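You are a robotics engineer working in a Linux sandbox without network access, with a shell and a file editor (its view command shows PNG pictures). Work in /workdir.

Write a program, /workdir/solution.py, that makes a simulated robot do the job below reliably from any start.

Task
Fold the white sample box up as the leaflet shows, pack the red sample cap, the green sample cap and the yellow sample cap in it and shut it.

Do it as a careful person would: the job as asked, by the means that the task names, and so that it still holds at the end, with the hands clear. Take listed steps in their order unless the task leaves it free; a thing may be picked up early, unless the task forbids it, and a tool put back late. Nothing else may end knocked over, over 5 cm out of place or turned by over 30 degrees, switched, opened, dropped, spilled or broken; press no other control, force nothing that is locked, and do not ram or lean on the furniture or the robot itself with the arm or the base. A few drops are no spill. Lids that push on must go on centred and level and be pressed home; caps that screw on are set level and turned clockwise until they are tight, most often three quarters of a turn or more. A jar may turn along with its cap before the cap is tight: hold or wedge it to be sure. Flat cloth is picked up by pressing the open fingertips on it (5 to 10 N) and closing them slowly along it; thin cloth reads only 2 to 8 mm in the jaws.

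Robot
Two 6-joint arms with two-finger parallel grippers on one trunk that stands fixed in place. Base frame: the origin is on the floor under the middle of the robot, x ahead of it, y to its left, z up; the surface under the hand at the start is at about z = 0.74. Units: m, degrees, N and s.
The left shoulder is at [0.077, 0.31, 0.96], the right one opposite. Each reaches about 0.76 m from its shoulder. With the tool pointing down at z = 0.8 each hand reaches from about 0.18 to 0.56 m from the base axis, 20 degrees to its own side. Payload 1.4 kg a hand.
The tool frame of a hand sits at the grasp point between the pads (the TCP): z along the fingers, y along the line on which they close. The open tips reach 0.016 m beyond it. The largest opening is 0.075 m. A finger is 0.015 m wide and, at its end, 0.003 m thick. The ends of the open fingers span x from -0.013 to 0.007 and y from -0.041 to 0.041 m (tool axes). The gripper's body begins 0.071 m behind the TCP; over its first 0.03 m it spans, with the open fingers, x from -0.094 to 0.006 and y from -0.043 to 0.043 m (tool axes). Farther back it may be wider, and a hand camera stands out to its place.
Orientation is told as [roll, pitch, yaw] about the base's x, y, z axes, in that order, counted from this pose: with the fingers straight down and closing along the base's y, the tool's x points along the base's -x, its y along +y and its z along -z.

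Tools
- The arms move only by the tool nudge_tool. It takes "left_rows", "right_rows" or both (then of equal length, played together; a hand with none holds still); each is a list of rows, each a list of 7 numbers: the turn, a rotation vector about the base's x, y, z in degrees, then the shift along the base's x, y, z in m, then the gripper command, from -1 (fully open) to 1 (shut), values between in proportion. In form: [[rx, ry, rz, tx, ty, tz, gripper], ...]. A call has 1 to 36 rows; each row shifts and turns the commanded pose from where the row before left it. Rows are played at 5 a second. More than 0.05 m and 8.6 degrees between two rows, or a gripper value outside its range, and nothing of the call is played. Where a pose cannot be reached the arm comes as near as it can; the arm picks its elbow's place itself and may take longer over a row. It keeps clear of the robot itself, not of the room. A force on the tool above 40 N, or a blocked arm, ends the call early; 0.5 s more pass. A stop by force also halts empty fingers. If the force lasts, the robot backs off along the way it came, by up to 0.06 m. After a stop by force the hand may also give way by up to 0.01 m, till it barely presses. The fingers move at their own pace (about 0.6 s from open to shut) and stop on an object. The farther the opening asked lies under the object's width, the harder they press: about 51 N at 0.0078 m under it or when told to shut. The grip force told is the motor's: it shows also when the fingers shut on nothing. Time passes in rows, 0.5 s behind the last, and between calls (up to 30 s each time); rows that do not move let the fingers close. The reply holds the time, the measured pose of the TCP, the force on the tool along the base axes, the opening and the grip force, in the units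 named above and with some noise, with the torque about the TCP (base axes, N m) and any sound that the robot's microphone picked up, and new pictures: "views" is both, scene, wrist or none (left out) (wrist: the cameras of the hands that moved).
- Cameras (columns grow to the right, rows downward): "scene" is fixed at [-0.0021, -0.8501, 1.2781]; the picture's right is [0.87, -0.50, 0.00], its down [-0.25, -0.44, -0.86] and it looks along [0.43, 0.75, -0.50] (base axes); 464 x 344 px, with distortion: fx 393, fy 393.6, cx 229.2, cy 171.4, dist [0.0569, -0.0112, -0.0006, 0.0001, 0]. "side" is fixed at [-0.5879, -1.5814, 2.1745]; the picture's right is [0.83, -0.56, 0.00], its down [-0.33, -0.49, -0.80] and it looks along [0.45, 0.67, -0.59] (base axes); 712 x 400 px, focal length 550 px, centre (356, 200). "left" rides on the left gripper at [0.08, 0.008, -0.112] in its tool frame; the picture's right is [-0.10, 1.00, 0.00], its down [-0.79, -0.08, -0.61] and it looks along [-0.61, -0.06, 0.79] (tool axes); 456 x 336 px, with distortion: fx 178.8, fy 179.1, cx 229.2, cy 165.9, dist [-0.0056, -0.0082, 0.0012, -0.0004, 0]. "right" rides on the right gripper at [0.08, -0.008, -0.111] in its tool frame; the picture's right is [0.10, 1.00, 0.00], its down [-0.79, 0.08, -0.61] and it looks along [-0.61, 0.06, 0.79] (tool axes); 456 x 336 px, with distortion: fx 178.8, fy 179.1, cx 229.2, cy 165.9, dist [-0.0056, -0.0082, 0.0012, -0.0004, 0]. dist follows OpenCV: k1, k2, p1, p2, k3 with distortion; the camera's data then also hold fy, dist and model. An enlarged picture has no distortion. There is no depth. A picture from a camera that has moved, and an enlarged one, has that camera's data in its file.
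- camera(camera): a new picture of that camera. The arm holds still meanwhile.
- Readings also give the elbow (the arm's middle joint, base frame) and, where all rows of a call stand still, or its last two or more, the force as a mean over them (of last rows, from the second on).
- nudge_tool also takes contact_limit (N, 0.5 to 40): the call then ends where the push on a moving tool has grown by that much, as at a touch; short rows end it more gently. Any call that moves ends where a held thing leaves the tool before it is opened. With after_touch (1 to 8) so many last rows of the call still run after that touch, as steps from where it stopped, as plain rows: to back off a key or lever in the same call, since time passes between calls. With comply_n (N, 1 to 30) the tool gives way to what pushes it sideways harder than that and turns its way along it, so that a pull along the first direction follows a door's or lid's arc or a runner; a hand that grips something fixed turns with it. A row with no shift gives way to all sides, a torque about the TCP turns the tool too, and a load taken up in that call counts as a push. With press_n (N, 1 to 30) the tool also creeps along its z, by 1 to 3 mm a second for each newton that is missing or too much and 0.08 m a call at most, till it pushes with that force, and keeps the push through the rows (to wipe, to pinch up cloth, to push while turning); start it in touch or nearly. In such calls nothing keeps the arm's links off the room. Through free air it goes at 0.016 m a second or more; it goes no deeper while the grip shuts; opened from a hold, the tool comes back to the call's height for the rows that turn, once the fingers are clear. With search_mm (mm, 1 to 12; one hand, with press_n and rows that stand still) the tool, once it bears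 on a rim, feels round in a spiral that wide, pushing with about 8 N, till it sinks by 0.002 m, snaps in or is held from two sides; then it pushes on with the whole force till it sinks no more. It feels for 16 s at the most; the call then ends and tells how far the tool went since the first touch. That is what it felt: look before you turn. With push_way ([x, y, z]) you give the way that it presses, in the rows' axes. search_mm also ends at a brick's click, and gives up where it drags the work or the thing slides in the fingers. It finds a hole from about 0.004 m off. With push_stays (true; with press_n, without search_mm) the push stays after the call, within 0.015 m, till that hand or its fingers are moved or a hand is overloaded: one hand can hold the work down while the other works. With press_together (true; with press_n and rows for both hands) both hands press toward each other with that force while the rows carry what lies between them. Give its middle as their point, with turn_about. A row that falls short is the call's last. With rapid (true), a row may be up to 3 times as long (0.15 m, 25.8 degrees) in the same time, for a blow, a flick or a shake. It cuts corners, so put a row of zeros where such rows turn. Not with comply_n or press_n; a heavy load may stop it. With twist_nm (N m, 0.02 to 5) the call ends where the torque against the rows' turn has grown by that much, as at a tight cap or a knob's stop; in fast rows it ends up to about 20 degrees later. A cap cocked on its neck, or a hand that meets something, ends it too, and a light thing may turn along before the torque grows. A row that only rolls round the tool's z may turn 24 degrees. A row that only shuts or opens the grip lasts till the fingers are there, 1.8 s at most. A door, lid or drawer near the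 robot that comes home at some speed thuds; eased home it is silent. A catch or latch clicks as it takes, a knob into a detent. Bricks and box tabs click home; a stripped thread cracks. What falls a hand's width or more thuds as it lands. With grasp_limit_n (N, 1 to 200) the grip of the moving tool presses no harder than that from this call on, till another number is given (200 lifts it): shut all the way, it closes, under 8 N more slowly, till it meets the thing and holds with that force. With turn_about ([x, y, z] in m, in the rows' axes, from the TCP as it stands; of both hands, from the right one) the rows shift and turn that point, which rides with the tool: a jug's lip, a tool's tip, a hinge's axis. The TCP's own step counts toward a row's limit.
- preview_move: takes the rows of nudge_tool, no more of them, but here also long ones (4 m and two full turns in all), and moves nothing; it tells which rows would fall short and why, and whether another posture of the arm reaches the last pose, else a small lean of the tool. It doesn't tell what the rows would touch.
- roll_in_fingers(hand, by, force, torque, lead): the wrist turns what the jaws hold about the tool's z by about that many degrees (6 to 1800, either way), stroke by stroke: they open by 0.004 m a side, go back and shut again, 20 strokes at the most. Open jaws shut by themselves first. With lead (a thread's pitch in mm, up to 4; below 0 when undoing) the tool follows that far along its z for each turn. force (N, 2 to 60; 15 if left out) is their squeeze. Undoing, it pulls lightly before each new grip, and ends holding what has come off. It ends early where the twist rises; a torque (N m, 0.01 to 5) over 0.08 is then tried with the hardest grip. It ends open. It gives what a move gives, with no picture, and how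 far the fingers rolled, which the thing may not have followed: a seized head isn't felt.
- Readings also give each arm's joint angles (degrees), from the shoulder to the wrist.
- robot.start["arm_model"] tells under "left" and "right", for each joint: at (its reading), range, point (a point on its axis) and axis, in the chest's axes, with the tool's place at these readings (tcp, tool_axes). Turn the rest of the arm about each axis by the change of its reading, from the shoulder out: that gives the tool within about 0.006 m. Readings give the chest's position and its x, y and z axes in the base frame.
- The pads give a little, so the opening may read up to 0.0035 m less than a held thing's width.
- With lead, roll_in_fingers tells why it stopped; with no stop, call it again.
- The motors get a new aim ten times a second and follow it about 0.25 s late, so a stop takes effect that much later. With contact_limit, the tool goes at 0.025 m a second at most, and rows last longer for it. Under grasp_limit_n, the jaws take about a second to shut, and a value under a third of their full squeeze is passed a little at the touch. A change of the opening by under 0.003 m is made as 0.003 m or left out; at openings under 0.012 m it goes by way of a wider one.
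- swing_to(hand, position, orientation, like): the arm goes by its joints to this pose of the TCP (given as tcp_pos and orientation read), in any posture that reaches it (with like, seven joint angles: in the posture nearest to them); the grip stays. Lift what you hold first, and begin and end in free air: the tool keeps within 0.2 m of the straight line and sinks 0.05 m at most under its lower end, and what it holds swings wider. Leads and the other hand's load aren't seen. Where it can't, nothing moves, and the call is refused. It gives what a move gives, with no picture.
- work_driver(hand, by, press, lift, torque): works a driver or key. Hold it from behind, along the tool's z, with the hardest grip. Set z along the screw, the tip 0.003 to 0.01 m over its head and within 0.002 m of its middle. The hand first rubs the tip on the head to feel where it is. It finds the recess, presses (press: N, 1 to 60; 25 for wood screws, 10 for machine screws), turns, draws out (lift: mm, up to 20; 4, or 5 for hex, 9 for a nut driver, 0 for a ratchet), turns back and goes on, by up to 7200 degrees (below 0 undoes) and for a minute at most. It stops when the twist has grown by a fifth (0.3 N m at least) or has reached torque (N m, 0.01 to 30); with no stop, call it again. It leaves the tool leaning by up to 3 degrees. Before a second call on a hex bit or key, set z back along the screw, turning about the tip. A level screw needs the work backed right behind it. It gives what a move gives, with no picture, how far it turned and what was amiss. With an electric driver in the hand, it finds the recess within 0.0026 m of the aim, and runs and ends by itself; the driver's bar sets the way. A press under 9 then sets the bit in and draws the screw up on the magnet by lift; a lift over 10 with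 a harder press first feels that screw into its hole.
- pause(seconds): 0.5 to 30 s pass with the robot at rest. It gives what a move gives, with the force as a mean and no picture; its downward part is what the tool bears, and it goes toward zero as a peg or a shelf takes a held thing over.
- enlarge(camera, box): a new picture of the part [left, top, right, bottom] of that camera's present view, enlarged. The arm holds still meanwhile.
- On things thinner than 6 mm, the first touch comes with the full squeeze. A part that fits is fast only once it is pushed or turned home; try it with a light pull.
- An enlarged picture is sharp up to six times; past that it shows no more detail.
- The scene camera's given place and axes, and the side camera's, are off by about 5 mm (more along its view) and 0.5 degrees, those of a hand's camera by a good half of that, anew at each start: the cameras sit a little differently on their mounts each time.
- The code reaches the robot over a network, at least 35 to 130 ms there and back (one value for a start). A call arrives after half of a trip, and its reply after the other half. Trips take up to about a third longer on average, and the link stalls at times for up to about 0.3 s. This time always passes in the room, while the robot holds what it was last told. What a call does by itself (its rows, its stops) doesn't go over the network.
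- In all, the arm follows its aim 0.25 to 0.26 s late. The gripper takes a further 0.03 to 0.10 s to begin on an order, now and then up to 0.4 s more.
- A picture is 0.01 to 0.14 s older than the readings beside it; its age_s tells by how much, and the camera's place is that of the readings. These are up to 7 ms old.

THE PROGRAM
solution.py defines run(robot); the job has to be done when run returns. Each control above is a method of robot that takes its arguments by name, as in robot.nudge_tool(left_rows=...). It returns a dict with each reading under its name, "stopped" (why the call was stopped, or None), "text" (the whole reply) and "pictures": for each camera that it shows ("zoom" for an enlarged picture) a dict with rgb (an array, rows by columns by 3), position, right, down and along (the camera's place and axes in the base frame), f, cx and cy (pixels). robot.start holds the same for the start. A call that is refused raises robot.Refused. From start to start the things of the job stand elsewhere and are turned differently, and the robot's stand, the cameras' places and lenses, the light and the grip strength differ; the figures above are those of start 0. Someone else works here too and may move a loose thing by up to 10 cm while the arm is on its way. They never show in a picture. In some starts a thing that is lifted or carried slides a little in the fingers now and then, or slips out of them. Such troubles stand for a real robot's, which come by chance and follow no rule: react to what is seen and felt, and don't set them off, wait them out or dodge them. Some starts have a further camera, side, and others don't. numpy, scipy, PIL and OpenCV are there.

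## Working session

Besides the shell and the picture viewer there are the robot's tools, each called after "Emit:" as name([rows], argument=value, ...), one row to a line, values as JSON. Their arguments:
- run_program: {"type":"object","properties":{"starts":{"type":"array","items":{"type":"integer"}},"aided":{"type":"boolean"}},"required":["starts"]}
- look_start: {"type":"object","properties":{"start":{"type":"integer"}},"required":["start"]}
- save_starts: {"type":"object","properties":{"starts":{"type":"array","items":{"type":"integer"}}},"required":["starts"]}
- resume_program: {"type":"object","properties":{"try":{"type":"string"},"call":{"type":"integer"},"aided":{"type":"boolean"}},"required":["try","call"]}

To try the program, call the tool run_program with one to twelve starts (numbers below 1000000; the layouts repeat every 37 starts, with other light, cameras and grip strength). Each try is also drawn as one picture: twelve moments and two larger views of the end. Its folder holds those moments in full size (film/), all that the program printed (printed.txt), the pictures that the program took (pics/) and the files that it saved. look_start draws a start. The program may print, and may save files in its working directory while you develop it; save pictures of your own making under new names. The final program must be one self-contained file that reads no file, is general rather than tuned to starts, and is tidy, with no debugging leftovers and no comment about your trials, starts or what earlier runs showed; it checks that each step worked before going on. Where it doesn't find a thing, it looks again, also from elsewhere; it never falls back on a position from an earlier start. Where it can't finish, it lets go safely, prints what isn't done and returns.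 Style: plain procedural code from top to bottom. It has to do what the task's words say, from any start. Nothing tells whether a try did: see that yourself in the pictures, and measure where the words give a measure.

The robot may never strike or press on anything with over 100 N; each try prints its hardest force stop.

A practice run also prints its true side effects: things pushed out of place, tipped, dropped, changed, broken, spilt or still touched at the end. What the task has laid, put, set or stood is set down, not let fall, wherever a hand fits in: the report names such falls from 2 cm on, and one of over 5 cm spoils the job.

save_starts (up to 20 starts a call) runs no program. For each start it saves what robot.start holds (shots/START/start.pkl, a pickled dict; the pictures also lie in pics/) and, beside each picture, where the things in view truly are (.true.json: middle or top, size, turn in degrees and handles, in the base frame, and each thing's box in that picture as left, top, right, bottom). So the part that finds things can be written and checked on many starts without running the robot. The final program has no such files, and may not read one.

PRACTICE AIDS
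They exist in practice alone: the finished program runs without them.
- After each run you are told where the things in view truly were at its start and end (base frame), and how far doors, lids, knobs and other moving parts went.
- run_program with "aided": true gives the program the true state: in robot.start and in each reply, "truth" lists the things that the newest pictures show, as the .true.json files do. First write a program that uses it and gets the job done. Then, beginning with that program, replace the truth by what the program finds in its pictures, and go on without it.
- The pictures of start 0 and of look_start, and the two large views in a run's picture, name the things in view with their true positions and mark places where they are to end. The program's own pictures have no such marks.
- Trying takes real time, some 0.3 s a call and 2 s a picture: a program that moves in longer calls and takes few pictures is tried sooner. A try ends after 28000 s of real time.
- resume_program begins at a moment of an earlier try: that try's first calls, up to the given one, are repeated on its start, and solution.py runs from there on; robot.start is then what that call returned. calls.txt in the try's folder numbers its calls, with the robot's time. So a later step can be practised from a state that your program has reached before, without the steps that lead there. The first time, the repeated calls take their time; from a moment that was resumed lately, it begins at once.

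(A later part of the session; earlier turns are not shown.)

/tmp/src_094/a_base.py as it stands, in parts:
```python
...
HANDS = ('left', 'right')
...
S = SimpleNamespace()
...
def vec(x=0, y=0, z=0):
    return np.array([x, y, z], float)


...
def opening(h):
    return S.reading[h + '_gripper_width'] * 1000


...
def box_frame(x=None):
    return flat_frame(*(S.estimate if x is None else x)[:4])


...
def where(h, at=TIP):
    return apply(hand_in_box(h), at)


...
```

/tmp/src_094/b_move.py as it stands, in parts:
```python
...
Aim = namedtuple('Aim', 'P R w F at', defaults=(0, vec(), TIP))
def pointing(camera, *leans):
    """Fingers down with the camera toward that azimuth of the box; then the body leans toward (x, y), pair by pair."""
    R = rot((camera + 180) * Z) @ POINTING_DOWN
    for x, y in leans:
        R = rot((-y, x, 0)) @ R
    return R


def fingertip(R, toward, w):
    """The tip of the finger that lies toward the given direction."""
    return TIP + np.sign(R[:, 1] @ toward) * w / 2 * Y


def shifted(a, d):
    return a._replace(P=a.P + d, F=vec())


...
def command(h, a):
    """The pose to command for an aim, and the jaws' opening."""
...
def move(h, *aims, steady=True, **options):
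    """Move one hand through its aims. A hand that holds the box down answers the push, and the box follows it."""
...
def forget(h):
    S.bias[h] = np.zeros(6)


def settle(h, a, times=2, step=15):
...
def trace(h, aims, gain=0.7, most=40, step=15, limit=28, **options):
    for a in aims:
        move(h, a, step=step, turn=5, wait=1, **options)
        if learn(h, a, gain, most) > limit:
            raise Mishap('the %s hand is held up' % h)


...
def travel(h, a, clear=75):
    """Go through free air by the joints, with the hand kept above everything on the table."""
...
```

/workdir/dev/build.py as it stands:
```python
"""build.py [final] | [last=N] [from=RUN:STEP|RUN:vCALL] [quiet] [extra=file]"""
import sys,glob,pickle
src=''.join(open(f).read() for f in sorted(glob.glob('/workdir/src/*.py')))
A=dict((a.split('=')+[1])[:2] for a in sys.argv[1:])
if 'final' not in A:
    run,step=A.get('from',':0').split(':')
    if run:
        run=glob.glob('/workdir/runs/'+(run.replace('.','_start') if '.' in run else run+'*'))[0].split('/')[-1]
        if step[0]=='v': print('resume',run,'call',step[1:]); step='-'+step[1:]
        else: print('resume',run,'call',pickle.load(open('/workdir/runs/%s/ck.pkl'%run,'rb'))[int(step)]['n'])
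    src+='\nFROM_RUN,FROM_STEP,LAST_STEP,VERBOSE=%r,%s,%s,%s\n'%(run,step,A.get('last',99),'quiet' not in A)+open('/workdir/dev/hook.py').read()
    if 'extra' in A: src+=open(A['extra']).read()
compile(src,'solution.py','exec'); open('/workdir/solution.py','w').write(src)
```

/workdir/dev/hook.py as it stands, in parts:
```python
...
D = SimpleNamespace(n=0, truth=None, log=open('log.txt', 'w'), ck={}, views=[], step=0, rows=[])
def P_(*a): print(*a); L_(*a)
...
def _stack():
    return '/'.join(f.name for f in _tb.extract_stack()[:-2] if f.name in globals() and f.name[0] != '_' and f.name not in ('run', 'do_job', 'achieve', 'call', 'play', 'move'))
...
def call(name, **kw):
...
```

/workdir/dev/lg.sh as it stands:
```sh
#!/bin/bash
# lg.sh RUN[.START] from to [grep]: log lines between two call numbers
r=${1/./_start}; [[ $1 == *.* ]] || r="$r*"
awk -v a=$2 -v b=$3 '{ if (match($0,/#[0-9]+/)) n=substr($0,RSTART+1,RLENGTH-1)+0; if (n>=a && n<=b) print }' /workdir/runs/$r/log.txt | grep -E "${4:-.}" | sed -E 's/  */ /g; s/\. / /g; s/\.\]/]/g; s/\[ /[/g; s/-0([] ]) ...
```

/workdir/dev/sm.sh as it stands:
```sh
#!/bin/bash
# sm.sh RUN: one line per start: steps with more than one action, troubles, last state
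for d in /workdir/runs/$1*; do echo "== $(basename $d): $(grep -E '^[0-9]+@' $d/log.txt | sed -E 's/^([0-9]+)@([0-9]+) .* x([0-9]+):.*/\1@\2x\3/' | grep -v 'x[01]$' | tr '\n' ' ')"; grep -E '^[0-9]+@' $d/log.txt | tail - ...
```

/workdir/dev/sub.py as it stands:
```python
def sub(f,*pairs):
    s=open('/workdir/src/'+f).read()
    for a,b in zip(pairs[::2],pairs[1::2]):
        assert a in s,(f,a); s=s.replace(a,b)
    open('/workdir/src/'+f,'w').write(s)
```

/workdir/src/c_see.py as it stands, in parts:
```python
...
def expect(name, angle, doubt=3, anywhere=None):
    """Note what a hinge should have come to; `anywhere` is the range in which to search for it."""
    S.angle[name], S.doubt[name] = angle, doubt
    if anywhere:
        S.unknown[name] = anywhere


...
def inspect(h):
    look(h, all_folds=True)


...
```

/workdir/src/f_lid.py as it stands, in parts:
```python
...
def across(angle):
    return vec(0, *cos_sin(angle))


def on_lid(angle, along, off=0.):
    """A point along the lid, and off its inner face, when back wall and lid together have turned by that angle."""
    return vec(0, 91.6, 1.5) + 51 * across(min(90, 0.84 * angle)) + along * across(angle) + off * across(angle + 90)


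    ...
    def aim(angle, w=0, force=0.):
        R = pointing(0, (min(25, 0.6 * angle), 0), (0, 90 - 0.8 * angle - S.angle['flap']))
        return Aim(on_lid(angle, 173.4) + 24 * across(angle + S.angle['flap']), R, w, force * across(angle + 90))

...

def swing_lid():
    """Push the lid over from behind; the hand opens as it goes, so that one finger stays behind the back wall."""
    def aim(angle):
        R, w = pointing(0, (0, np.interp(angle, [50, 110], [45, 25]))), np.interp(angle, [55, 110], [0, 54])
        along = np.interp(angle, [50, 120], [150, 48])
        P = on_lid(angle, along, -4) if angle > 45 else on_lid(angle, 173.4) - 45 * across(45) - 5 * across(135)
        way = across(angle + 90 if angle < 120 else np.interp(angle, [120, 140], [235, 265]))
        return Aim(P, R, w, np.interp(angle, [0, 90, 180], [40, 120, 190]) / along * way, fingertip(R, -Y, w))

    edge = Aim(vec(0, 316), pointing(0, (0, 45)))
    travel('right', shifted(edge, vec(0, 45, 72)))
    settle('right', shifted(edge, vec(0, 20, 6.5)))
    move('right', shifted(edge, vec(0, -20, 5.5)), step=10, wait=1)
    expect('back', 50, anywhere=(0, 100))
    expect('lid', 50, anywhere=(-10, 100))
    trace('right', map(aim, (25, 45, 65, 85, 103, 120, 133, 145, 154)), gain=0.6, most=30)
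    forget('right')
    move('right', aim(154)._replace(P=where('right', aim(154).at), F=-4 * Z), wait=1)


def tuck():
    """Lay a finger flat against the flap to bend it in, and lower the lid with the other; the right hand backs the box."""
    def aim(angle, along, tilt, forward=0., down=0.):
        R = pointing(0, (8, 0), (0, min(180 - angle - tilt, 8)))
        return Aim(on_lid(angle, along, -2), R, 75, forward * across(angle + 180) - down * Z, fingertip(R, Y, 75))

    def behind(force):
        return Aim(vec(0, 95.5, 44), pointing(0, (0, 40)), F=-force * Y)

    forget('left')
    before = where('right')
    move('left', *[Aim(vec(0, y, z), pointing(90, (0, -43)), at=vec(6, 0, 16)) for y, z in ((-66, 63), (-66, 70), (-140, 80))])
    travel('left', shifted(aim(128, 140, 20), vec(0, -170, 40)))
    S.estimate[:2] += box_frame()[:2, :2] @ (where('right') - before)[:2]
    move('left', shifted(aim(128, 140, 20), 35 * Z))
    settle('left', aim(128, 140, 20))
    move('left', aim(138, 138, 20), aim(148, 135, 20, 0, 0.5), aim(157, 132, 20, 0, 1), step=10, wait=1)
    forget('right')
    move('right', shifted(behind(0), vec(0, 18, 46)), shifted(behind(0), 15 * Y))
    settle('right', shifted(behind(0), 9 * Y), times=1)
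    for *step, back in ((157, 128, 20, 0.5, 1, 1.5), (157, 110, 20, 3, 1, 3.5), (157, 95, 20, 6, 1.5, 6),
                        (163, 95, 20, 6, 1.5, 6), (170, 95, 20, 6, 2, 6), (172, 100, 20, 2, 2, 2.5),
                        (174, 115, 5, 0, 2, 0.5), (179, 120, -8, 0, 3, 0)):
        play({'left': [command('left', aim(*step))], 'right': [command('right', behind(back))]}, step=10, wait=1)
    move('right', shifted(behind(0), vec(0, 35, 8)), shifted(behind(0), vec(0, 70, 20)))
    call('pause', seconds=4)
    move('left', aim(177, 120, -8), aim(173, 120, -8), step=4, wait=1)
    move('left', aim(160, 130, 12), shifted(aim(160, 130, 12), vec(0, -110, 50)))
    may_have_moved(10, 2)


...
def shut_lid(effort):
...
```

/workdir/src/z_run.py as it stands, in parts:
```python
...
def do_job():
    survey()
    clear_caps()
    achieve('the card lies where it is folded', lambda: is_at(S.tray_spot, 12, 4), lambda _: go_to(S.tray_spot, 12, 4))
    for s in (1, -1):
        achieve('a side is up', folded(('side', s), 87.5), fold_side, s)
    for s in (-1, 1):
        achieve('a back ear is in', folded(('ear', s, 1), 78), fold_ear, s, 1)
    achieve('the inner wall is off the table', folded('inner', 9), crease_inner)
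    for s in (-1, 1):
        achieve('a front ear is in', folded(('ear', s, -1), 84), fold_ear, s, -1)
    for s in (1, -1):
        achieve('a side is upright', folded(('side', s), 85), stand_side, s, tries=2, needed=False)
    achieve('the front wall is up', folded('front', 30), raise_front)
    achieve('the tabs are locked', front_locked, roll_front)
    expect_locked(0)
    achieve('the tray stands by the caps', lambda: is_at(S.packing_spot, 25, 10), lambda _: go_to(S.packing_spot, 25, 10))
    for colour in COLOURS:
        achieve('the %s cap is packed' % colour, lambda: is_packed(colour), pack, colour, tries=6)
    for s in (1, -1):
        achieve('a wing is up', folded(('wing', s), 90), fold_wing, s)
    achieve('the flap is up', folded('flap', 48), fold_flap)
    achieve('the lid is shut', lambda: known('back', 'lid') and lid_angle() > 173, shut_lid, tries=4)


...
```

```bash
cd /workdir; dev/sm.sh 098 | cut -c1-230; echo; W=150 dev/lg.sh 098.24 612 674 'tuck|swing_lid|SEE|STOP|REACH|Trouble' | sed -E 's/shut_lid\///; s/ (rs|ls|rfe|rbe|lfe|lbe|fw|wt|iw)=[-0-9?()]+//g' | head -70
```

```text
== 098_start10: 
21@671 the lid is shut x1: box 402,40,177 (402,36,178) rs=90 ls=90 rfe=90 rbe=93 lfe=90 lbe=86 fw=90 wt=82 iw=97 bw=87 l=92 lf=88 rlw=94 llw=95
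== 098_start16: 17@415x6 
17@415 the yellow cap is packed x6: box 417,-14,180 (402,-27,178) rs=90 ls=90 rfe=90 rbe=93 lfe=90 lbe=84 fw=90 wt=82 iw=97
== 098_start24: 1@12x2 17@417x2 21@594x4 
21@594 the lid is shut x4: box 378,86,181 (376,91,182) rs=90 ls=90 rfe=90 rbe=93 lfe=90 lbe=86 fw=90 wt=82(88) iw=97(91) bw=52 l=49 lf=60 rlw=94 llw=98
== 098_start33: 1@12x2 4@136x2 17@468x2 19@550x2 
21@656 the lid is shut x1: box 386,45,179 (375,40,178) rs=90 ls=90 rfe=90 rbe=93 lfe=90 lbe=88 fw=90 wt=82 iw=97 bw=87 l=92 lf=88 rlw=95 llw=100
== 098_start4: 16@409x2 18@472x2 
21@641 the lid is shut x1: box 423,41,173 (433,38,173) rs=90 ls=90 rfe=90 rbe=94 lfe=90 lbe=86 fw=90 wt=82 iw=97 bw=86 l=97(93) lf=88 rlw=100 llw=95
== 098_start8: 7@199x3 13@450x5 
13@450 the tabs are locked x5: box 407,-107,182 (403,-99,184) rs=91 ls=92 rfe=93(89) rbe=94 lfe=94(89) lbe=85 fw=52 wt=50(42) iw=62(69)

#614 SEE r lift_lid/inspect/look/glance ok 295/0.85 box 392,26,177 (390,30,177) bw=12 l=0 lf
 #615 swing_lid/travel r [1 362 74] w0 F[0 0 1]
 #616 swing_lid/settle r [0 339 7] w0 F[0 0 0]
 #617 swing_lid/settle r [0 335 7] w0 F[1 0 -1]
 #618 swing_lid r [2 296 3] w0 F[-1 -1 0]
 #619 swing_lid/trace r [0 268 56] w0 F[0 2 -1]
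 #620 swing_lid/trace r [1 225 117] w0 F[0 1 0]
 #621 swing_lid/trace r [1 182 153] w10 F[1 0 0]
 #622 swing_lid/trace r [1 130 147] w30 F[0 1 1]
 #623 swing_lid/trace r [0 101 114] w47 F[0 1 1]
 #624 swing_lid/trace r [-1 101 83] w54 F[0 2 2]
 #625 swing_lid/trace r [1 96 74] w54 F[0 2 2]
 #626 swing_lid/trace r [1 86 66] w54 F[0 2 2]
 #627 swing_lid/trace r [1 82 61] w54 F[1 4 2]
 #628 swing_lid r [-1 83 57] w54 F[-2 0 3]
 #629 tuck l [0 -145 77] w0 F[0 1 -1]
 #630 tuck/travel l [-1 -202 207] w75 F[0 0 0]
 #631 tuck l [2 -34 204] w75 F[3 -2 0]
 #632 tuck/settle l [2 -33 168] w75 F[-1 0 -1]
 #633 tuck/settle l [-1 -30 172] w75 F[1 0 0]
 #634 tuck l [0 -66 104] w75 F[-1 0 0]
 #635 tuck r [0 112 45] w0 F[-1 -1 1]
 #636 tuck/settle r [0 107 45] w0 F[-1 0 0]
 #637 tuck l [0 -63 104] w75 F[0 0 1] r [1 92 46] w0 F[0 1 1]
 #638 tuck l [0 -46 97] w75 F[1 -3 1] r [1 88 47] w0 F[0 3 1]
 #639 tuck l [1 -35 92] w75 F[0 -6 3] r [1 89 48] w0 F[0 7 0]
 #640 tuck l [0 -38 80] w75 F[0 -6 4] r [1 89 48] w0 F[0 5 1]
 #641 tuck l [1 -40 64] w75 F[-1 -5 3] r [1 89 48] w0 F[1 7 1]
 #642 tuck l [0 -43 58] w75 F[0 -1 1] r [0 91 47] w0 F[0 1 0]
 #643 tuck l [-2 -49 73] w75 F[0 1 4] r [0 93 45] w0 F[-1 0 0]
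 #644 tuck l [-1 -42 79] w75 F[2 -2 9] r [0 93 44] w0 F[1 0 -1]
 #645 tuck r [1 164 59] w0 F[0 0 0]
 #647 tuck l [-2 -44 81] w75 F[1 0 4]
 #648 tuck l [-2 -174 151] w75 F[-1 0 0]
#654 SEE l see_lid/inspect/look/glance ok 278/0.76 box 391,39,177 (389,42,177) bw=47 l=45 lf
#657 SEE l steady_tray/look/glance ok 140/0.88 box 392,39,177 (389,42,177) bw=47 l=45 lf
 #662 swing_lid/travel r [0 362 73] w0 F[0 0 0]
 #663 swing_lid/settle r [0 337 8] w0 F[0 -1 1]
 #664 swing_lid/settle r [1 336 5] w0 F[0 0 0]
 #665 swing_lid r [1 296 3] w0 F[0 0 0]
 #666 swing_lid/trace r [1 268 56] w0 F[1 0 0]
 #667 swing_lid/trace r [0 226 119] w0 F[0 1 -1]
 #668 swing_lid/trace r [0 180 155] w10 F[-1 1 0]
 #669 swing_lid/trace r [0 131 145] w29 F[1 -1 0]
 #670 swing_lid/trace r [-1 100 115] w47 F[0 0 0]
 #671 swing_lid/trace r [-1 98 101] w54 F[1 5 7]
 #672 swing_lid/trace r [-1 96 99] w54 F[1 9 15]
 #673 swing_lid/trace r [0 92 97] w54 F[2 16 26]
#673 Trouble before the lid is shut: the right hand is held up
```

```bash
cd /workdir; python3 - <<'E'
exec(open('/workdir/dev/sub.py').read())
s=open('/workdir/src/f_lid.py').read()
a=s.index("    for *step, back in ((157, 128"); b=s.index("        play({'left': [command('left', aim(*step))]")
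s=s[:a]+'''    for *step, back in ((157, 128, 20, 0.5, 1, 1.5), (157, 110, 20, 3, 1, 3.5), (157, 95, 20, 6, 1.5, 6),
                        (163, 95, 20, 6, 1.5, 6), (168.5, 95, 20, 6, 2, 6), (168.5, 99, 18, 1.5, 2, 2.5),
                        (170, 107, 8, 0, 2, 1.5), (174, 116, 0, 0, 2, 0.5), (178.5, 120, -8, 0, 3, 0)):
'''+s[b:]
open('/workdir/src/f_lid.py','w').write(s)
E
cat > dev/x8.py <<'E'
_play0 = play
def show(tag=''):
    call('camera', camera='scene'); T=D.truth
    P_('#%d%s' % (D.n, tag), *['%s%s w%.0f F%s' % (h[0], where(h)[1:].round(0), opening(h), (np.array(S.reading[h + '_contact_force']) @ box_frame()[:3, :3])[1:].round(0)) for h in HANDS[1:]],
       '|', *['%.0f' % T[k]['now'] if k in T else '-' for k in ('bw','l','lf','rlw','llw','rbe','lbe')], 'y%.0f' % (T['']['centre'][1] * 1000) if '' in T else '')
def play(*a, **k):
    _play0(*a, **k)
    if _stack().endswith('swing_lid/trace'): show()
def do_job():
    inspect('left'); shut_lid(1)
E
python3 dev/build.py from=098.24:v654 extra=dev/x8.py
```

```text
resume 098_start24 call 654
```

Emit:
resume_program(try="098_start24", call=654, aided=true)

```text
start 24: the program ran to its end; ended at 1064 s after 35 calls; force stops 0; side effects: none; picture: runs/099_start24/film.png
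truly, at the start (base frame, m): white sample box middle [0.524, -0.148, 0.741], turned 176.0 degrees; red sample cap middle [0.371, 0.122, 0.753], turned -44.0 degrees; white sample box inside top [0.524, -0.15, 0.743], turned 176.0 degrees; green sample cap middle [0.516, 0.146, 0.753], turned -12.0 degrees; yellow sample cap middle [0.677, 0.097, 0.753], turned 18.0 degrees; white sample box right side middle [0.412, -0.141, 0.741], turned to 0.0 degrees (shut 90.0, open 0.0); white sample box right back ear middle [0.404, -0.257, 0.741], turned to 0.0 degrees (shut 90.0, open 0.0); white sample box back wall middle [0.516, -0.265, 0.741], turned to -0.0 degrees (shut 90.0, open 0.0); purple paste jar middle [0.335, 0.345, 0.759], turned -90.0 degrees; white sample box right front ear middle [0.42, -0.024, 0.741], turned to -0.0 degrees (shut 90.0, open 0.0); white sample box right lid wing middle [0.407, -0.374, 0.741], turned to 0.0 degrees (shut 90.0, open 0.0); white sample box lid middle [0.509, -0.377, 0.741], turned to 0.0 degrees (shut 90.0, open 0.0); white sample box front wall middle [0.532, -0.031, 0.741], turned to -0.0 degrees (shut 90.0, open 0.0); white sample box inner wall middle [0.536, 0.026, 0.741], turned to 0.0 degrees (shut 90.0, open 0.0); white sample box wall top middle [0.534, -0.002, 0.741], turned to -0.0 degrees (shut 90.0, open 0.0); white sample box left side middle [0.636, -0.156, 0.741], turned to 0.0 degrees (shut 90.0, open 0.0)
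truly, at the end (base frame, m): white sample box middle [0.385, 0.112, 0.741], turned 179.0 degrees; red sample cap middle [0.384, 0.068, 0.756], turned -113.0 degrees; white sample box inside top [0.385, 0.11, 0.743], turned 179.0 degrees; green sample cap middle [0.421, 0.117, 0.756], turned 16.0 degrees; yellow sample cap middle [0.351, 0.118, 0.756], turned 15.0 degrees; white sample box lid middle [0.383, 0.005, 0.867], turned to 49.1 degrees (shut 90.0, open 0.0); white sample box back wall middle [0.383, 0.005, 0.762], turned to 51.5 degrees (shut 90.0, open 0.0); white sample box wall top middle [0.386, 0.201, 0.793], turned to 84.6 degrees (shut 90.0, open 0.0); white sample box right lid wing middle [0.303, 0.026, 0.866], turned to 94.6 degrees (shut 90.0, open 0.0); white sample box left lid wing middle [0.464, 0.024, 0.866], turned to 95.4 degrees (shut 90.0, open 0.0); white sample box inner wall middle [0.386, 0.197, 0.768], turned to 94.6 degrees (shut 90.0, open 0.0); white sample box left side middle [0.471, 0.111, 0.767], turned to 90.9 degrees (shut 90.0, open 0.0); white sample box left back ear middle [0.441, 0.022, 0.767], turned to 87.9 degrees (shut 90.0, open 0.0); white sample box right back ear middle [0.326, 0.027, 0.766], turned to 93.9 degrees (shut 90.0, open 0.0); white sample box front wall middle [0.386, 0.204, 0.767], turned to 89.5 degrees (shut 90.0, open 0.0); white sample box lid flap middle [0.384, 0.04, 0.959], turned to 59.6 degrees (shut 90.0, open 0.0)
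truly, parts that move: white sample box right side turns from 90 (shut) to 0 (open) degrees: 0 at the start, 0 to 161.1 on the way, 91.3 at the end; white sample box right back ear turns from 90 (shut) to 0 (open) degrees: 0 at the start, -78.6 to 172 on the way, 93.9 at the end; white sample box back wall turns from 90 (shut) to 0 (open) degrees: -0 at the start, -4.5 to 90.6 on the way, 51.5 at the end; white sample box right front ear turns from 90 (shut) to 0 (open) degrees: -0 at the start, -78.6 to 172 on the way, 89.6 at the end; white sample box right lid wing turns from 90 (shut) to 0 (open) degrees: 0 at the start, 0 to 171.5 on the way, 94.6 at the end; white sample box lid turns from 90 (shut) to 0 (open) degrees: 0 at the start, -8 to 86.6 on the way, 49.1 at the end; white sample box front wall turns from 90 (shut) to 0 (open) degrees: -0 at the start, -0.1 to 90.7 on the way, 89.5 at the end; white sample box inner wall turns from 90 (shut) to 0 (open) degrees: 0 at the start, -0.1 to 110.3 on the way, 94.6 at the end
#669 r[267.  56.] w0 F[ 0. -1.] | 47 46 - - - 90 88 y42
#671 r[226. 119.] w0 F[ 0. -0.] | - 46 60 94 95 - - y42
#673 r[180. 154.] w10 F[ 0. -0.] | - 46 60 94 95 - - y42
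#675 r[130. 145.] w29 F[ 0. -0.] | - 46 60 94 95 - - y42
#677 r[100. 115.] w47 F[ 0. -0.] | 60 57 60 94 95 - 88 y42
#679 r[ 98. 101.] w54 F[4. 7.] | 62 61 - 94 95 92 91 y42
#681 r[ 95. 100.] w54 F[ 8. 16.] | 63 60 - 94 95 95 95 y42
#683 r[87. 97.] w54 F[14. 25.] | 64 60 - 94 95 100 101 y49
#685 r[85. 95.] w54 F[17. 27.] | 66 59 - 95 95 104 106 y49
#685 The job is not finished: the right hand is held up
calls 689 clock 1064.3
```

```bash
cd /workdir; python3 - <<'E'
exec(open('/workdir/dev/sub.py').read())
s=open('/workdir/src/f_lid.py').read()
a=s.index("def swing_lid():"); b=s.index("def tuck():")
s=s[:a]+'''def swing_lid():
    """Push the lid over from behind; the hand opens as it goes, so that one finger stays behind the back wall.

    A lid that is creased already would set its wings on the ears, so then the back wall is pushed upright first.
    """
    def aim(angle):
        R, w = pointing(0, (0, np.interp(angle, [50, 110], [45, 25]))), np.interp(angle, [55, 110], [0, 54])
        along = np.interp(angle, [50, 120], [150, 48])
        P = on_lid(angle, along, -4) if angle > 45 else on_lid(angle, 173.4) - 45 * across(45) - 5 * across(135)
        way = across(angle + 90 if angle < 120 else np.interp(angle, [120, 140], [235, 265]))
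        return Aim(P, R, w, np.interp(angle, [0, 90, 180], [40, 120, 190]) / along * way, fingertip(R, -Y, w))

    def behind(y, lean, w, forward=0., down=0.):
        R = pointing(0, (0, lean))
        return Aim(vec(0, y, 43), R, w, vec(0, -forward, -down), fingertip(R, Y, w))

    edge = Aim(vec(0, 316), pointing(0, (0, 45)))
    travel('right', shifted(edge, vec(0, 45, 72)))
    creased = S.angle['lid'] > 30
    if creased:
        settle('right', behind(185, 48, 0))
        path = [behind(*step) for step in ((130, 48, 0), (112, 46, 0, 1.5), (96, 44, 0, 2.5), (96, 41, 28, 2.5, 1),
                                           (99, 35, 54, 1.5, 3))]
    else:
        settle('right', shifted(edge, vec(0, 20, 6.5)))
        move('right', shifted(edge, vec(0, -20, 5.5)), step=10, wait=1)
        path = [aim(angle) for angle in (25, 45, 65, 85, 103, 120, 133, 145, 154)]
    expect('back', 50, anywhere=(0, 100))
    expect('lid', 50, anywhere=(-10, 100))
    trace('right', path, gain=0.6, most=30, limit=20)
    forget('right')
    R = path[-1].R
    move('right', Aim(where('right', fingertip(R, -Y, 54)), R, 54, -4 * Z, fingertip(R, -Y, 54)), wait=1)


'''+s[b:]
open('/workdir/src/f_lid.py','w').write(s)
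sub('f_lid.py',"""    creased = S.angle['lid'] > 30
    if creased:
""","""    if S.angle['lid'] > 30:
""")
s=open('/workdir/dev/x8.py').read()
s=s.replace("if _stack().endswith('swing_lid/trace'): show()","if _stack().endswith(('swing_lid/trace','swing_lid','tuck')): show()").replace("HANDS[1:]","HANDS").replace(",'rlw','llw','rbe','lbe'",",'rbe'")
open('/workdir/dev/x8.py','w').write(s)
E
python3 dev/build.py from=098.24:v654 extra=dev/x8.py
```

```text
resume 098_start24 call 654
```

Emit:
resume_program(try="098_start24", call=654, aided=true)

```text
start 24: the program ran to its end; ended at 1057 s after 25 calls; force stops 0; side effects: sample carton lid is still touched; picture: runs/100_start24/film.png
truly, at the start (base frame, m): white sample box middle [0.524, -0.148, 0.741], turned 176.0 degrees; red sample cap middle [0.371, 0.122, 0.753], turned -44.0 degrees; white sample box inside top [0.524, -0.15, 0.743], turned 176.0 degrees; green sample cap middle [0.516, 0.146, 0.753], turned -12.0 degrees; yellow sample cap middle [0.677, 0.097, 0.753], turned 18.0 degrees; white sample box right side middle [0.412, -0.141, 0.741], turned to 0.0 degrees (shut 90.0, open 0.0); white sample box right back ear middle [0.404, -0.257, 0.741], turned to 0.0 degrees (shut 90.0, open 0.0); white sample box back wall middle [0.516, -0.265, 0.741], turned to -0.0 degrees (shut 90.0, open 0.0); purple paste jar middle [0.335, 0.345, 0.759], turned -90.0 degrees; white sample box right front ear middle [0.42, -0.024, 0.741], turned to -0.0 degrees (shut 90.0, open 0.0); white sample box right lid wing middle [0.407, -0.374, 0.741], turned to 0.0 degrees (shut 90.0, open 0.0); white sample box lid middle [0.509, -0.377, 0.741], turned to 0.0 degrees (shut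 90.0, open 0.0); white sample box front wall middle [0.532, -0.031, 0.741], turned to -0.0 degrees (shut 90.0, open 0.0); white sample box inner wall middle [0.536, 0.026, 0.741], turned to 0.0 degrees (shut 90.0, open 0.0); white sample box wall top middle [0.534, -0.002, 0.741], turned to -0.0 degrees (shut 90.0, open 0.0); white sample box left side middle [0.636, -0.156, 0.741], turned to 0.0 degrees (shut 90.0, open 0.0)
truly, at the end (base frame, m): white sample box middle [0.392, 0.092, 0.741], turned 177.0 degrees; red sample cap middle [0.387, 0.048, 0.756], turned -114.0 degrees; white sample box inside top [0.392, 0.09, 0.743], turned 177.0 degrees; green sample cap middle [0.426, 0.11, 0.756], turned 15.0 degrees; yellow sample cap middle [0.357, 0.112, 0.756], turned 8.0 degrees; white sample box lid middle [0.386, -0.009, 0.867], turned to 50.3 degrees (shut 90.0, open 0.0); white sample box wall top middle [0.397, 0.181, 0.793], turned to 83.8 degrees (shut 90.0, open 0.0); white sample box back wall middle [0.386, -0.014, 0.762], turned to 53.6 degrees (shut 90.0, open 0.0); white sample box left lid wing middle [0.467, 0.007, 0.865], turned to 95.2 degrees (shut 90.0, open 0.0); white sample box right lid wing middle [0.307, 0.016, 0.865], turned to 94.5 degrees (shut 90.0, open 0.0); white sample box inner wall middle [0.397, 0.177, 0.768], turned to 95.4 degrees (shut 90.0, open 0.0); white sample box front wall middle [0.397, 0.184, 0.767], turned to 89.5 degrees (shut 90.0, open 0.0); white sample box left back ear middle [0.444, 0.0, 0.767], turned to 87.9 degrees (shut 90.0, open 0.0); white sample box right back ear middle [0.329, 0.009, 0.766], turned to 93.5 degrees (shut 90.0, open 0.0); white sample box right side middle [0.306, 0.097, 0.767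], turned to 91.3 degrees (shut 90.0, open 0.0); white sample box left side middle [0.478, 0.087, 0.767], turned to 90.6 degrees (shut 90.0, open 0.0)
truly, parts that move: white sample box right side turns from 90 (shut) to 0 (open) degrees: 0 at the start, 0 to 91.3 on the way, 91.3 at the end; white sample box right back ear turns from 90 (shut) to 0 (open) degrees: 0 at the start, 0 to 96.1 on the way, 93.5 at the end; white sample box back wall turns from 90 (shut) to 0 (open) degrees: -0 at the start, -0 to 90.7 on the way, 53.6 at the end; white sample box right front ear turns from 90 (shut) to 0 (open) degrees: -0 at the start, -0 to -0 on the way, -0 at the end; white sample box right lid wing turns from 90 (shut) to 0 (open) degrees: 0 at the start, 0 to 94.5 on the way, 94.5 at the end; white sample box lid turns from 90 (shut) to 0 (open) degrees: 0 at the start, 0 to 62.5 on the way, 50.3 at the end; white sample box front wall turns from 90 (shut) to 0 (open) degrees: -0 at the start, -0 to 90.5 on the way, 89.5 at the end; white sample box inner wall turns from 90 (shut) to 0 (open) degrees: 0 at the start, 0 to 97.2 on the way, 95.4 at the end
#667 l[-64.  56.] w0 F[-1. 11.] r[130.  45.] w0 F[ 0. -1.] | 47 46 - 90 y42
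#669 l[-64.  56.] w0 F[-2. 11.] r[110.  48.] w0 F[2. 3.] | 69 46 - 90 y42
#671 l[-64.  55.] w0 F[-0. 12.] r[91. 52.] w0 F[4. 4.] | 90 47 60 91 y42
#673 l[-65.  56.] w0 F[-1. 10.] r[98. 44.] w28 F[8. 4.] | 91 55 60 92 y44
#675 l[-66.  55.] w0 F[-3. 12.] r[96. 45.] w53 F[9. 5.] | 91 62 60 96 y47
#675 The job is not finished: the right hand is held up
calls 679 clock 1056.5
```

```bash
cd /workdir; W=150 dev/lg.sh 098.8 444 505 'roll_front|raise_front|STOP|REACH|Trouble' | sed -E 's/ (rbe|lbe)=[-0-9?()]+//g; s/roll_front//; s/ r \[.*//' | head -64;  grep -E '^(4|9|11|12)@' runs/098_start8/log.txt | cut -c1-170
```

```text
 #444 raise_front l [1 -163 11] w60 F[0 -4 0]
 #445 raise_front l [1 -143 52] w60 F[1 -2 0]
 #446 raise_front l [1 -106 90] w60 F[0 -1 0]
 #447 raise_front l [-2 -48 92] w60 F[0 -2 1]
 #448 raise_front l [-1 -166 117] w60 F[-1 1 -1]
#450 SEE l inspect/look/glance ok 295/0.92 box 387,-134,178 (384,-126,180) rs=92 ls=92 rfe=93 lfe=94 fw=41 wt=2 iw=15
 #451 /travel l [0 -167 109] w0 F[0 0 0]
#453 SEE l /look/glance ok 240/0.92 box 387,-134,178 (384,-126,180) rs=92 ls=93 rfe=93 lfe=94 fw=41 wt=2 iw=15
 #454  l [-1 -182 42] w0 F[1 0 1]
 #455 /settle l [1 -142 18] w0 F[1 -1 1]
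 #456 /trace l [-2 -121 28] w0 F[1 -1 1]
 #457 /trace l [-2 -110 36] w0 F[0 -1 -2]
 #458 /trace l [-2 -103 38] w0 F[0 -2 -1]
 #459 /trace l [-1 -97 39] w0 F[0 -2 0]
 #460 /trace l [2 -93 54] w19 F[0 -2 0]
 #461 /trace l [1 -94 54] w34 F[-1 -1 -1]
 #462 /trace l [1 -91 56] w50 F[0 -2 -1]
 #463 /trace l [1 -88 54] w56 F[1 -3 1]
 #464 /trace l [2 -84 50] w59 F[1 -5 3]
 #465 /trace l [2 -79 47] w56 F[3 -3 3]
 #466 /trace l [1 -72 48] w56 F[0 -2 2]
 #467 /trace l [1 -68 48] w50 F[0 -2 3]
 #468 /trace l [0 -68 43] w46 F[1 -3 3]
 #469  l [-1 -70 37] w43 F[2 -1 4]
 #470  l [-5 -73 20] w40 F[1 -2 3]
 #471  l [-5 -86 19] w14 F[-2 1 3]
 #472  l [-4 -87 19] w10 F[1 -4 3]
 #473  l [-5 -86 18] w13 F[-1 2 4]
 #474  l [-4 -87 18] w12 F[1 -4 2]
 #475  l [-5 -86 18] w13 F[-1 4 3]
 #476  l [-4 -87 18] w13 F[1 -5 2]
 #477  l [-5 -86 17] w12 F[-2 4 3]
 #478  l [-5 -88 18] w15 F[-2 -2 3]
 #479  l [-5 -88 17] w9 F[1 0 3]
 #480  l [-3 -86 9] w20 F[0 2 1]
 #481  l [-3 -88 10] w9 F[-1 1 -1]
 #482  l [-2 -87 10] w11 F[1 -3 1]
 #483  l [-2 -87 9] w13 F[-2 4 0]
 #484  l [-1 -88 10] w12 F[2 -4 -1]
 #485  l [-1 -86 9] w14 F[0 3 0]
 #486  l [0 -88 10] w14 F[1 -3 -1]
 #487  l [-1 -87 9] w12 F[-2 3 0]
 #488  l [0 -88 13] w16 F[-3 -3 1]
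 #489  l [1 -88 6] w9 F[-1 2 -1]
 #490  l [2 -89 5] w20 F[-1 2 1]
 #491  l [2 -88 5] w9 F[0 3 0]
 #492  l [3 -86 11] w9 F[1 -4 0]
 #493  l [4 -91 5] w12 F[-1 5 1]
 #494  l [5 -86 16] w10 F[2 -4 1]
 #495  l [6 -91 6] w12 F[-3 6 0]
 #496  l [4 -87 19] w10 F[2 -6 3]
 #497  l [5 -90 5] w11 F[-2 7 1]
 #498  l [4 -85 26] w10 F[6 -9 4]
 #499  l [4 -89 5] w9 F[-1 1 2]
 #500  l [3 -90 6] w20 F[0 1 1]
 #501  l [1 -83 13] w32 F[0 2 0]
 #502  l [1 -90 97] w32 F[0 1 0]
#504 SEE l inspect/look/glance ok 168/0.94 box 391,-124,179 (387,-116,180) rs=92 ls=92 rfe=93(89) lfe=94(89) fw=52 wt=49(42) iw=60(66)
 #505 /travel l [-1 -167 108] w0 F[0 0 0]
4@111 a side is up x1: box 381,-176,175 (383,-170,176) rs=92 ls=93 rfe=-43 rbe=-43 lfe=-43 lbe=-40
9@410 a front ear is in x1: box 387,-134,178 (384,-126,180) rs=74 ls=78 rfe=94 rbe=94 lfe=93 lbe=85 wt=0 iw=14
11@433 a side is upright x1: box 387,-135,178 (384,-126,180) rs=91 ls=92 rfe=94 rbe=94 lfe=93 lbe=85 wt=0 iw=14
12@438 the front wall is up x1: box 387,-134,178 (384,-126,180) rs=92 ls=92 rfe=93 rbe=94 lfe=94 lbe=85 fw=41 wt=2 iw=15
```

```bash
cd /workdir; python3 - <<'E'
exec(open('/workdir/dev/sub.py').read())
sub('f_lid.py',"""    def behind(y, lean, w, forward=0., down=0.):
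        R = pointing(0, (0, lean))
        return Aim(vec(0, y, 43), R, w, vec(0, -forward, -down), fingertip(R, Y, w))
""","""    def low(y, z, lean, w, forward=0., down=0.):
        R = pointing(0, (0, lean))
        return Aim(vec(0, y, z), R, w, vec(0, -forward, -down), fingertip(R, -Y, w))
""","""        settle('right', behind(185, 48, 0))
        path = [behind(*step) for step in ((130, 48, 0), (112, 46, 0, 1.5), (96, 44, 0, 2.5), (96, 41, 28, 2.5, 1),
                                           (99, 35, 54, 1.5, 3))]
""","""        settle('right', low(185, 48, 48, 0))
        path = [low(*step) for step in ((131, 50, 48, 0), (111, 56, 46, 0, 1.5), (90, 61, 42, 0, 2.5, 0.5),
                                        (73, 72, 34, 30, 3, 1), (60, 77, 28, 54, 2.5, 2))] + [aim(154)]
""","""    R = path[-1].R
    move('right', Aim(where('right', fingertip(R, -Y, 54)), R, 54, -4 * Z, fingertip(R, -Y, 54)), wait=1)
""","""    move('right', aim(154)._replace(P=where('right', aim(154).at), F=-4 * Z), wait=1)
""")
E
python3 dev/build.py from=098.24:v654 extra=dev/x8.py
```

```text
resume 098_start24 call 654
```

Emit:
resume_program(try="098_start24", call=654, aided=true)

```text
start 24: the program ran to its end; ended at 1107 s after 72 calls; force stops 0; side effects: none; picture: runs/101_start24/film.png
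truly, at the start (base frame, m): white sample box middle [0.524, -0.148, 0.741], turned 176.0 degrees; red sample cap middle [0.371, 0.122, 0.753], turned -44.0 degrees; white sample box inside top [0.524, -0.15, 0.743], turned 176.0 degrees; green sample cap middle [0.516, 0.146, 0.753], turned -12.0 degrees; yellow sample cap middle [0.677, 0.097, 0.753], turned 18.0 degrees; white sample box right side middle [0.412, -0.141, 0.741], turned to 0.0 degrees (shut 90.0, open 0.0); white sample box right back ear middle [0.404, -0.257, 0.741], turned to 0.0 degrees (shut 90.0, open 0.0); white sample box back wall middle [0.516, -0.265, 0.741], turned to -0.0 degrees (shut 90.0, open 0.0); purple paste jar middle [0.335, 0.345, 0.759], turned -90.0 degrees; white sample box right front ear middle [0.42, -0.024, 0.741], turned to -0.0 degrees (shut 90.0, open 0.0); white sample box right lid wing middle [0.407, -0.374, 0.741], turned to 0.0 degrees (shut 90.0, open 0.0); white sample box lid middle [0.509, -0.377, 0.741], turned to 0.0 degrees (shut 90.0, open 0.0); white sample box front wall middle [0.532, -0.031, 0.741], turned to -0.0 degrees (shut 90.0, open 0.0); white sample box inner wall middle [0.536, 0.026, 0.741], turned to 0.0 degrees (shut 90.0, open 0.0); white sample box wall top middle [0.534, -0.002, 0.741], turned to -0.0 degrees (shut 90.0, open 0.0); white sample box left side middle [0.636, -0.156, 0.741], turned to 0.0 degrees (shut 90.0, open 0.0)
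truly, at the end (base frame, m): white sample box middle [0.389, 0.053, 0.741], turned 177.0 degrees; red sample cap middle [0.384, 0.009, 0.756], turned -113.0 degrees; white sample box inside top [0.389, 0.052, 0.743], turned 177.0 degrees; green sample cap middle [0.423, 0.073, 0.756], turned 15.0 degrees; yellow sample cap middle [0.354, 0.073, 0.756], turned 9.0 degrees; white sample box wall top middle [0.393, 0.142, 0.793], turned to 82.1 degrees (shut 90.0, open 0.0); white sample box inner wall middle [0.393, 0.138, 0.768], turned to 97.1 degrees (shut 90.0, open 0.0); white sample box front wall middle [0.394, 0.145, 0.767], turned to 89.5 degrees (shut 90.0, open 0.0); white sample box lid flap middle [0.384, -0.043, 0.961], turned to 61.4 degrees (shut 90.0, open 0.0); white sample box right side middle [0.303, 0.058, 0.767], turned to 91.3 degrees (shut 90.0, open 0.0); white sample box left side middle [0.475, 0.049, 0.767], turned to 90.6 degrees (shut 90.0, open 0.0); white sample box right lid wing middle [0.303, -0.043, 0.868], turned to 93.5 degrees (shut 90.0, open 0.0); white sample box lid middle [0.383, -0.067, 0.866], turned to 46.2 degrees (shut 90.0, open 0.0); white sample box left lid wing middle [0.464, -0.051, 0.868], turned to 94.1 degrees (shut 90.0, open 0.0); white sample box right back ear middle [0.327, -0.032, 0.766], turned to 89.9 degrees (shut 90.0, open 0.0); white sample box left back ear middle [0.442, -0.039, 0.767], turned to 87.5 degrees (shut 90.0, open 0.0)
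truly, parts that move: white sample box right side turns from 90 (shut) to 0 (open) degrees: 0 at the start, 0 to 91.3 on the way, 91.3 at the end; white sample box right back ear turns from 90 (shut) to 0 (open) degrees: 0 at the start, 0 to 89.9 on the way, 89.9 at the end; white sample box back wall turns from 90 (shut) to 0 (open) degrees: -0 at the start, -0 to 86.6 on the way, 47.4 at the end; white sample box right front ear turns from 90 (shut) to 0 (open) degrees: -0 at the start, -0 to -0 on the way, -0 at the end; white sample box right lid wing turns from 90 (shut) to 0 (open) degrees: 0 at the start, 0 to 94.5 on the way, 93.5 at the end; white sample box lid turns from 90 (shut) to 0 (open) degrees: 0 at the start, 0 to 82.5 on the way, 46.2 at the end; white sample box front wall turns from 90 (shut) to 0 (open) degrees: -0 at the start, -0 to 90.3 on the way, 89.5 at the end; white sample box inner wall turns from 90 (shut) to 0 (open) degrees: 0 at the start, 0 to 97.2 on the way, 97.1 at the end
#667 l[-64.  56.] w0 F[-1.  9.] r[131.  51.] w0 F[-0.  1.] | 47 46 - 90 y42
#669 l[-64.  56.] w0 F[0. 9.] r[110.  56.] w0 F[0. 1.] | 67 46 - 90 y42
#671 l[-64.  56.] w0 F[-1.  9.] r[87. 60.] w0 F[1. 0.] | 86 51 60 90 y42
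#673 l[-64.  56.] w0 F[-1.  9.] r[82. 65.] w30 F[1. 0.] | 85 57 60 90 y42
#675 l[-64.  56.] w0 F[-0. 10.] r[84. 66.] w54 F[ 2. -0.] | 83 63 60 90 y42
#677 l[-64.  56.] w0 F[-0. 10.] r[83. 61.] w54 F[1. 0.] | 84 69 60 90 y42
#679 l[-64.  56.] w0 F[-1. 11.] r[84. 59.] w54 F[-0.  3.] | 85 70 60 90 y42
#681 l[-145.   77.] w0 F[ 1. -0.] r[85. 57.] w54 F[-2.  2.] | 85 72 57 90 y43
#684 l[-34. 204.] w75 F[-1. -1.] r[84. 56.] w54 F[-0.  2.] | 85 73 57 90 y43
#688 l[-69. 104.] w75 F[ 0. -0.] r[86. 55.] w54 F[0. 1.] | 86 74 57 90 y42
#690 l[-69. 104.] w75 F[-0.  1.] r[111.  45.] w0 F[1. 0.] | 86 74 57 90 y40
#693 l[-65. 104.] w75 F[-0. -0.] r[92. 46.] w0 F[-0.  0.] | 86 73 57 90 y44
#695 l[-45.  98.] w75 F[-2.  2.] r[88. 47.] w0 F[2. 1.] | 85 72 85 90 y49
#697 l[-36.  93.] w75 F[-7.  4.] r[87. 48.] w0 F[4. 0.] | 85 73 109 89 y49
#699 l[-39.  81.] w75 F[-6.  4.] r[87. 48.] w0 F[4. 1.] | 86 78 108 90 y49
#701 l[-41.  68.] w75 F[-7.  5.] r[87. 48.] w0 F[5. 1.] | 87 82 108 90 y48
#703 l[-42.  69.] w75 F[-1.  1.] r[89. 47.] w0 F[0. 0.] | 87 82 108 90 y47
#705 l[-42.  80.] w75 F[-1.  5.] r[90. 46.] w0 F[-0.  0.] | 86 78 107 90 y47
#707 l[-43.  82.] w75 F[1. 6.] r[93. 44.] w0 F[-0. -0.] | 86 77 107 90 y47
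#709 l[-42.  81.] w75 F[-1.  9.] r[95. 44.] w0 F[-1.  0.] | 86 77 107 90 y47
#711 l[-42.  81.] w75 F[-2.  9.] r[163.  61.] w0 F[ 1. -0.] | 86 77 107 - y47
#714 l[-42.  84.] w75 F[1. 4.] r[163.  61.] w0 F[-1. -1.] | 86 76 107 90 y47
#716 l[-174.  152.] w75 F[-0. -0.] r[163.  61.] w0 F[-1. -1.] | 47 46 61 90 y53
The box is folded, packed and shut.
calls 726 clock 1106.8
```

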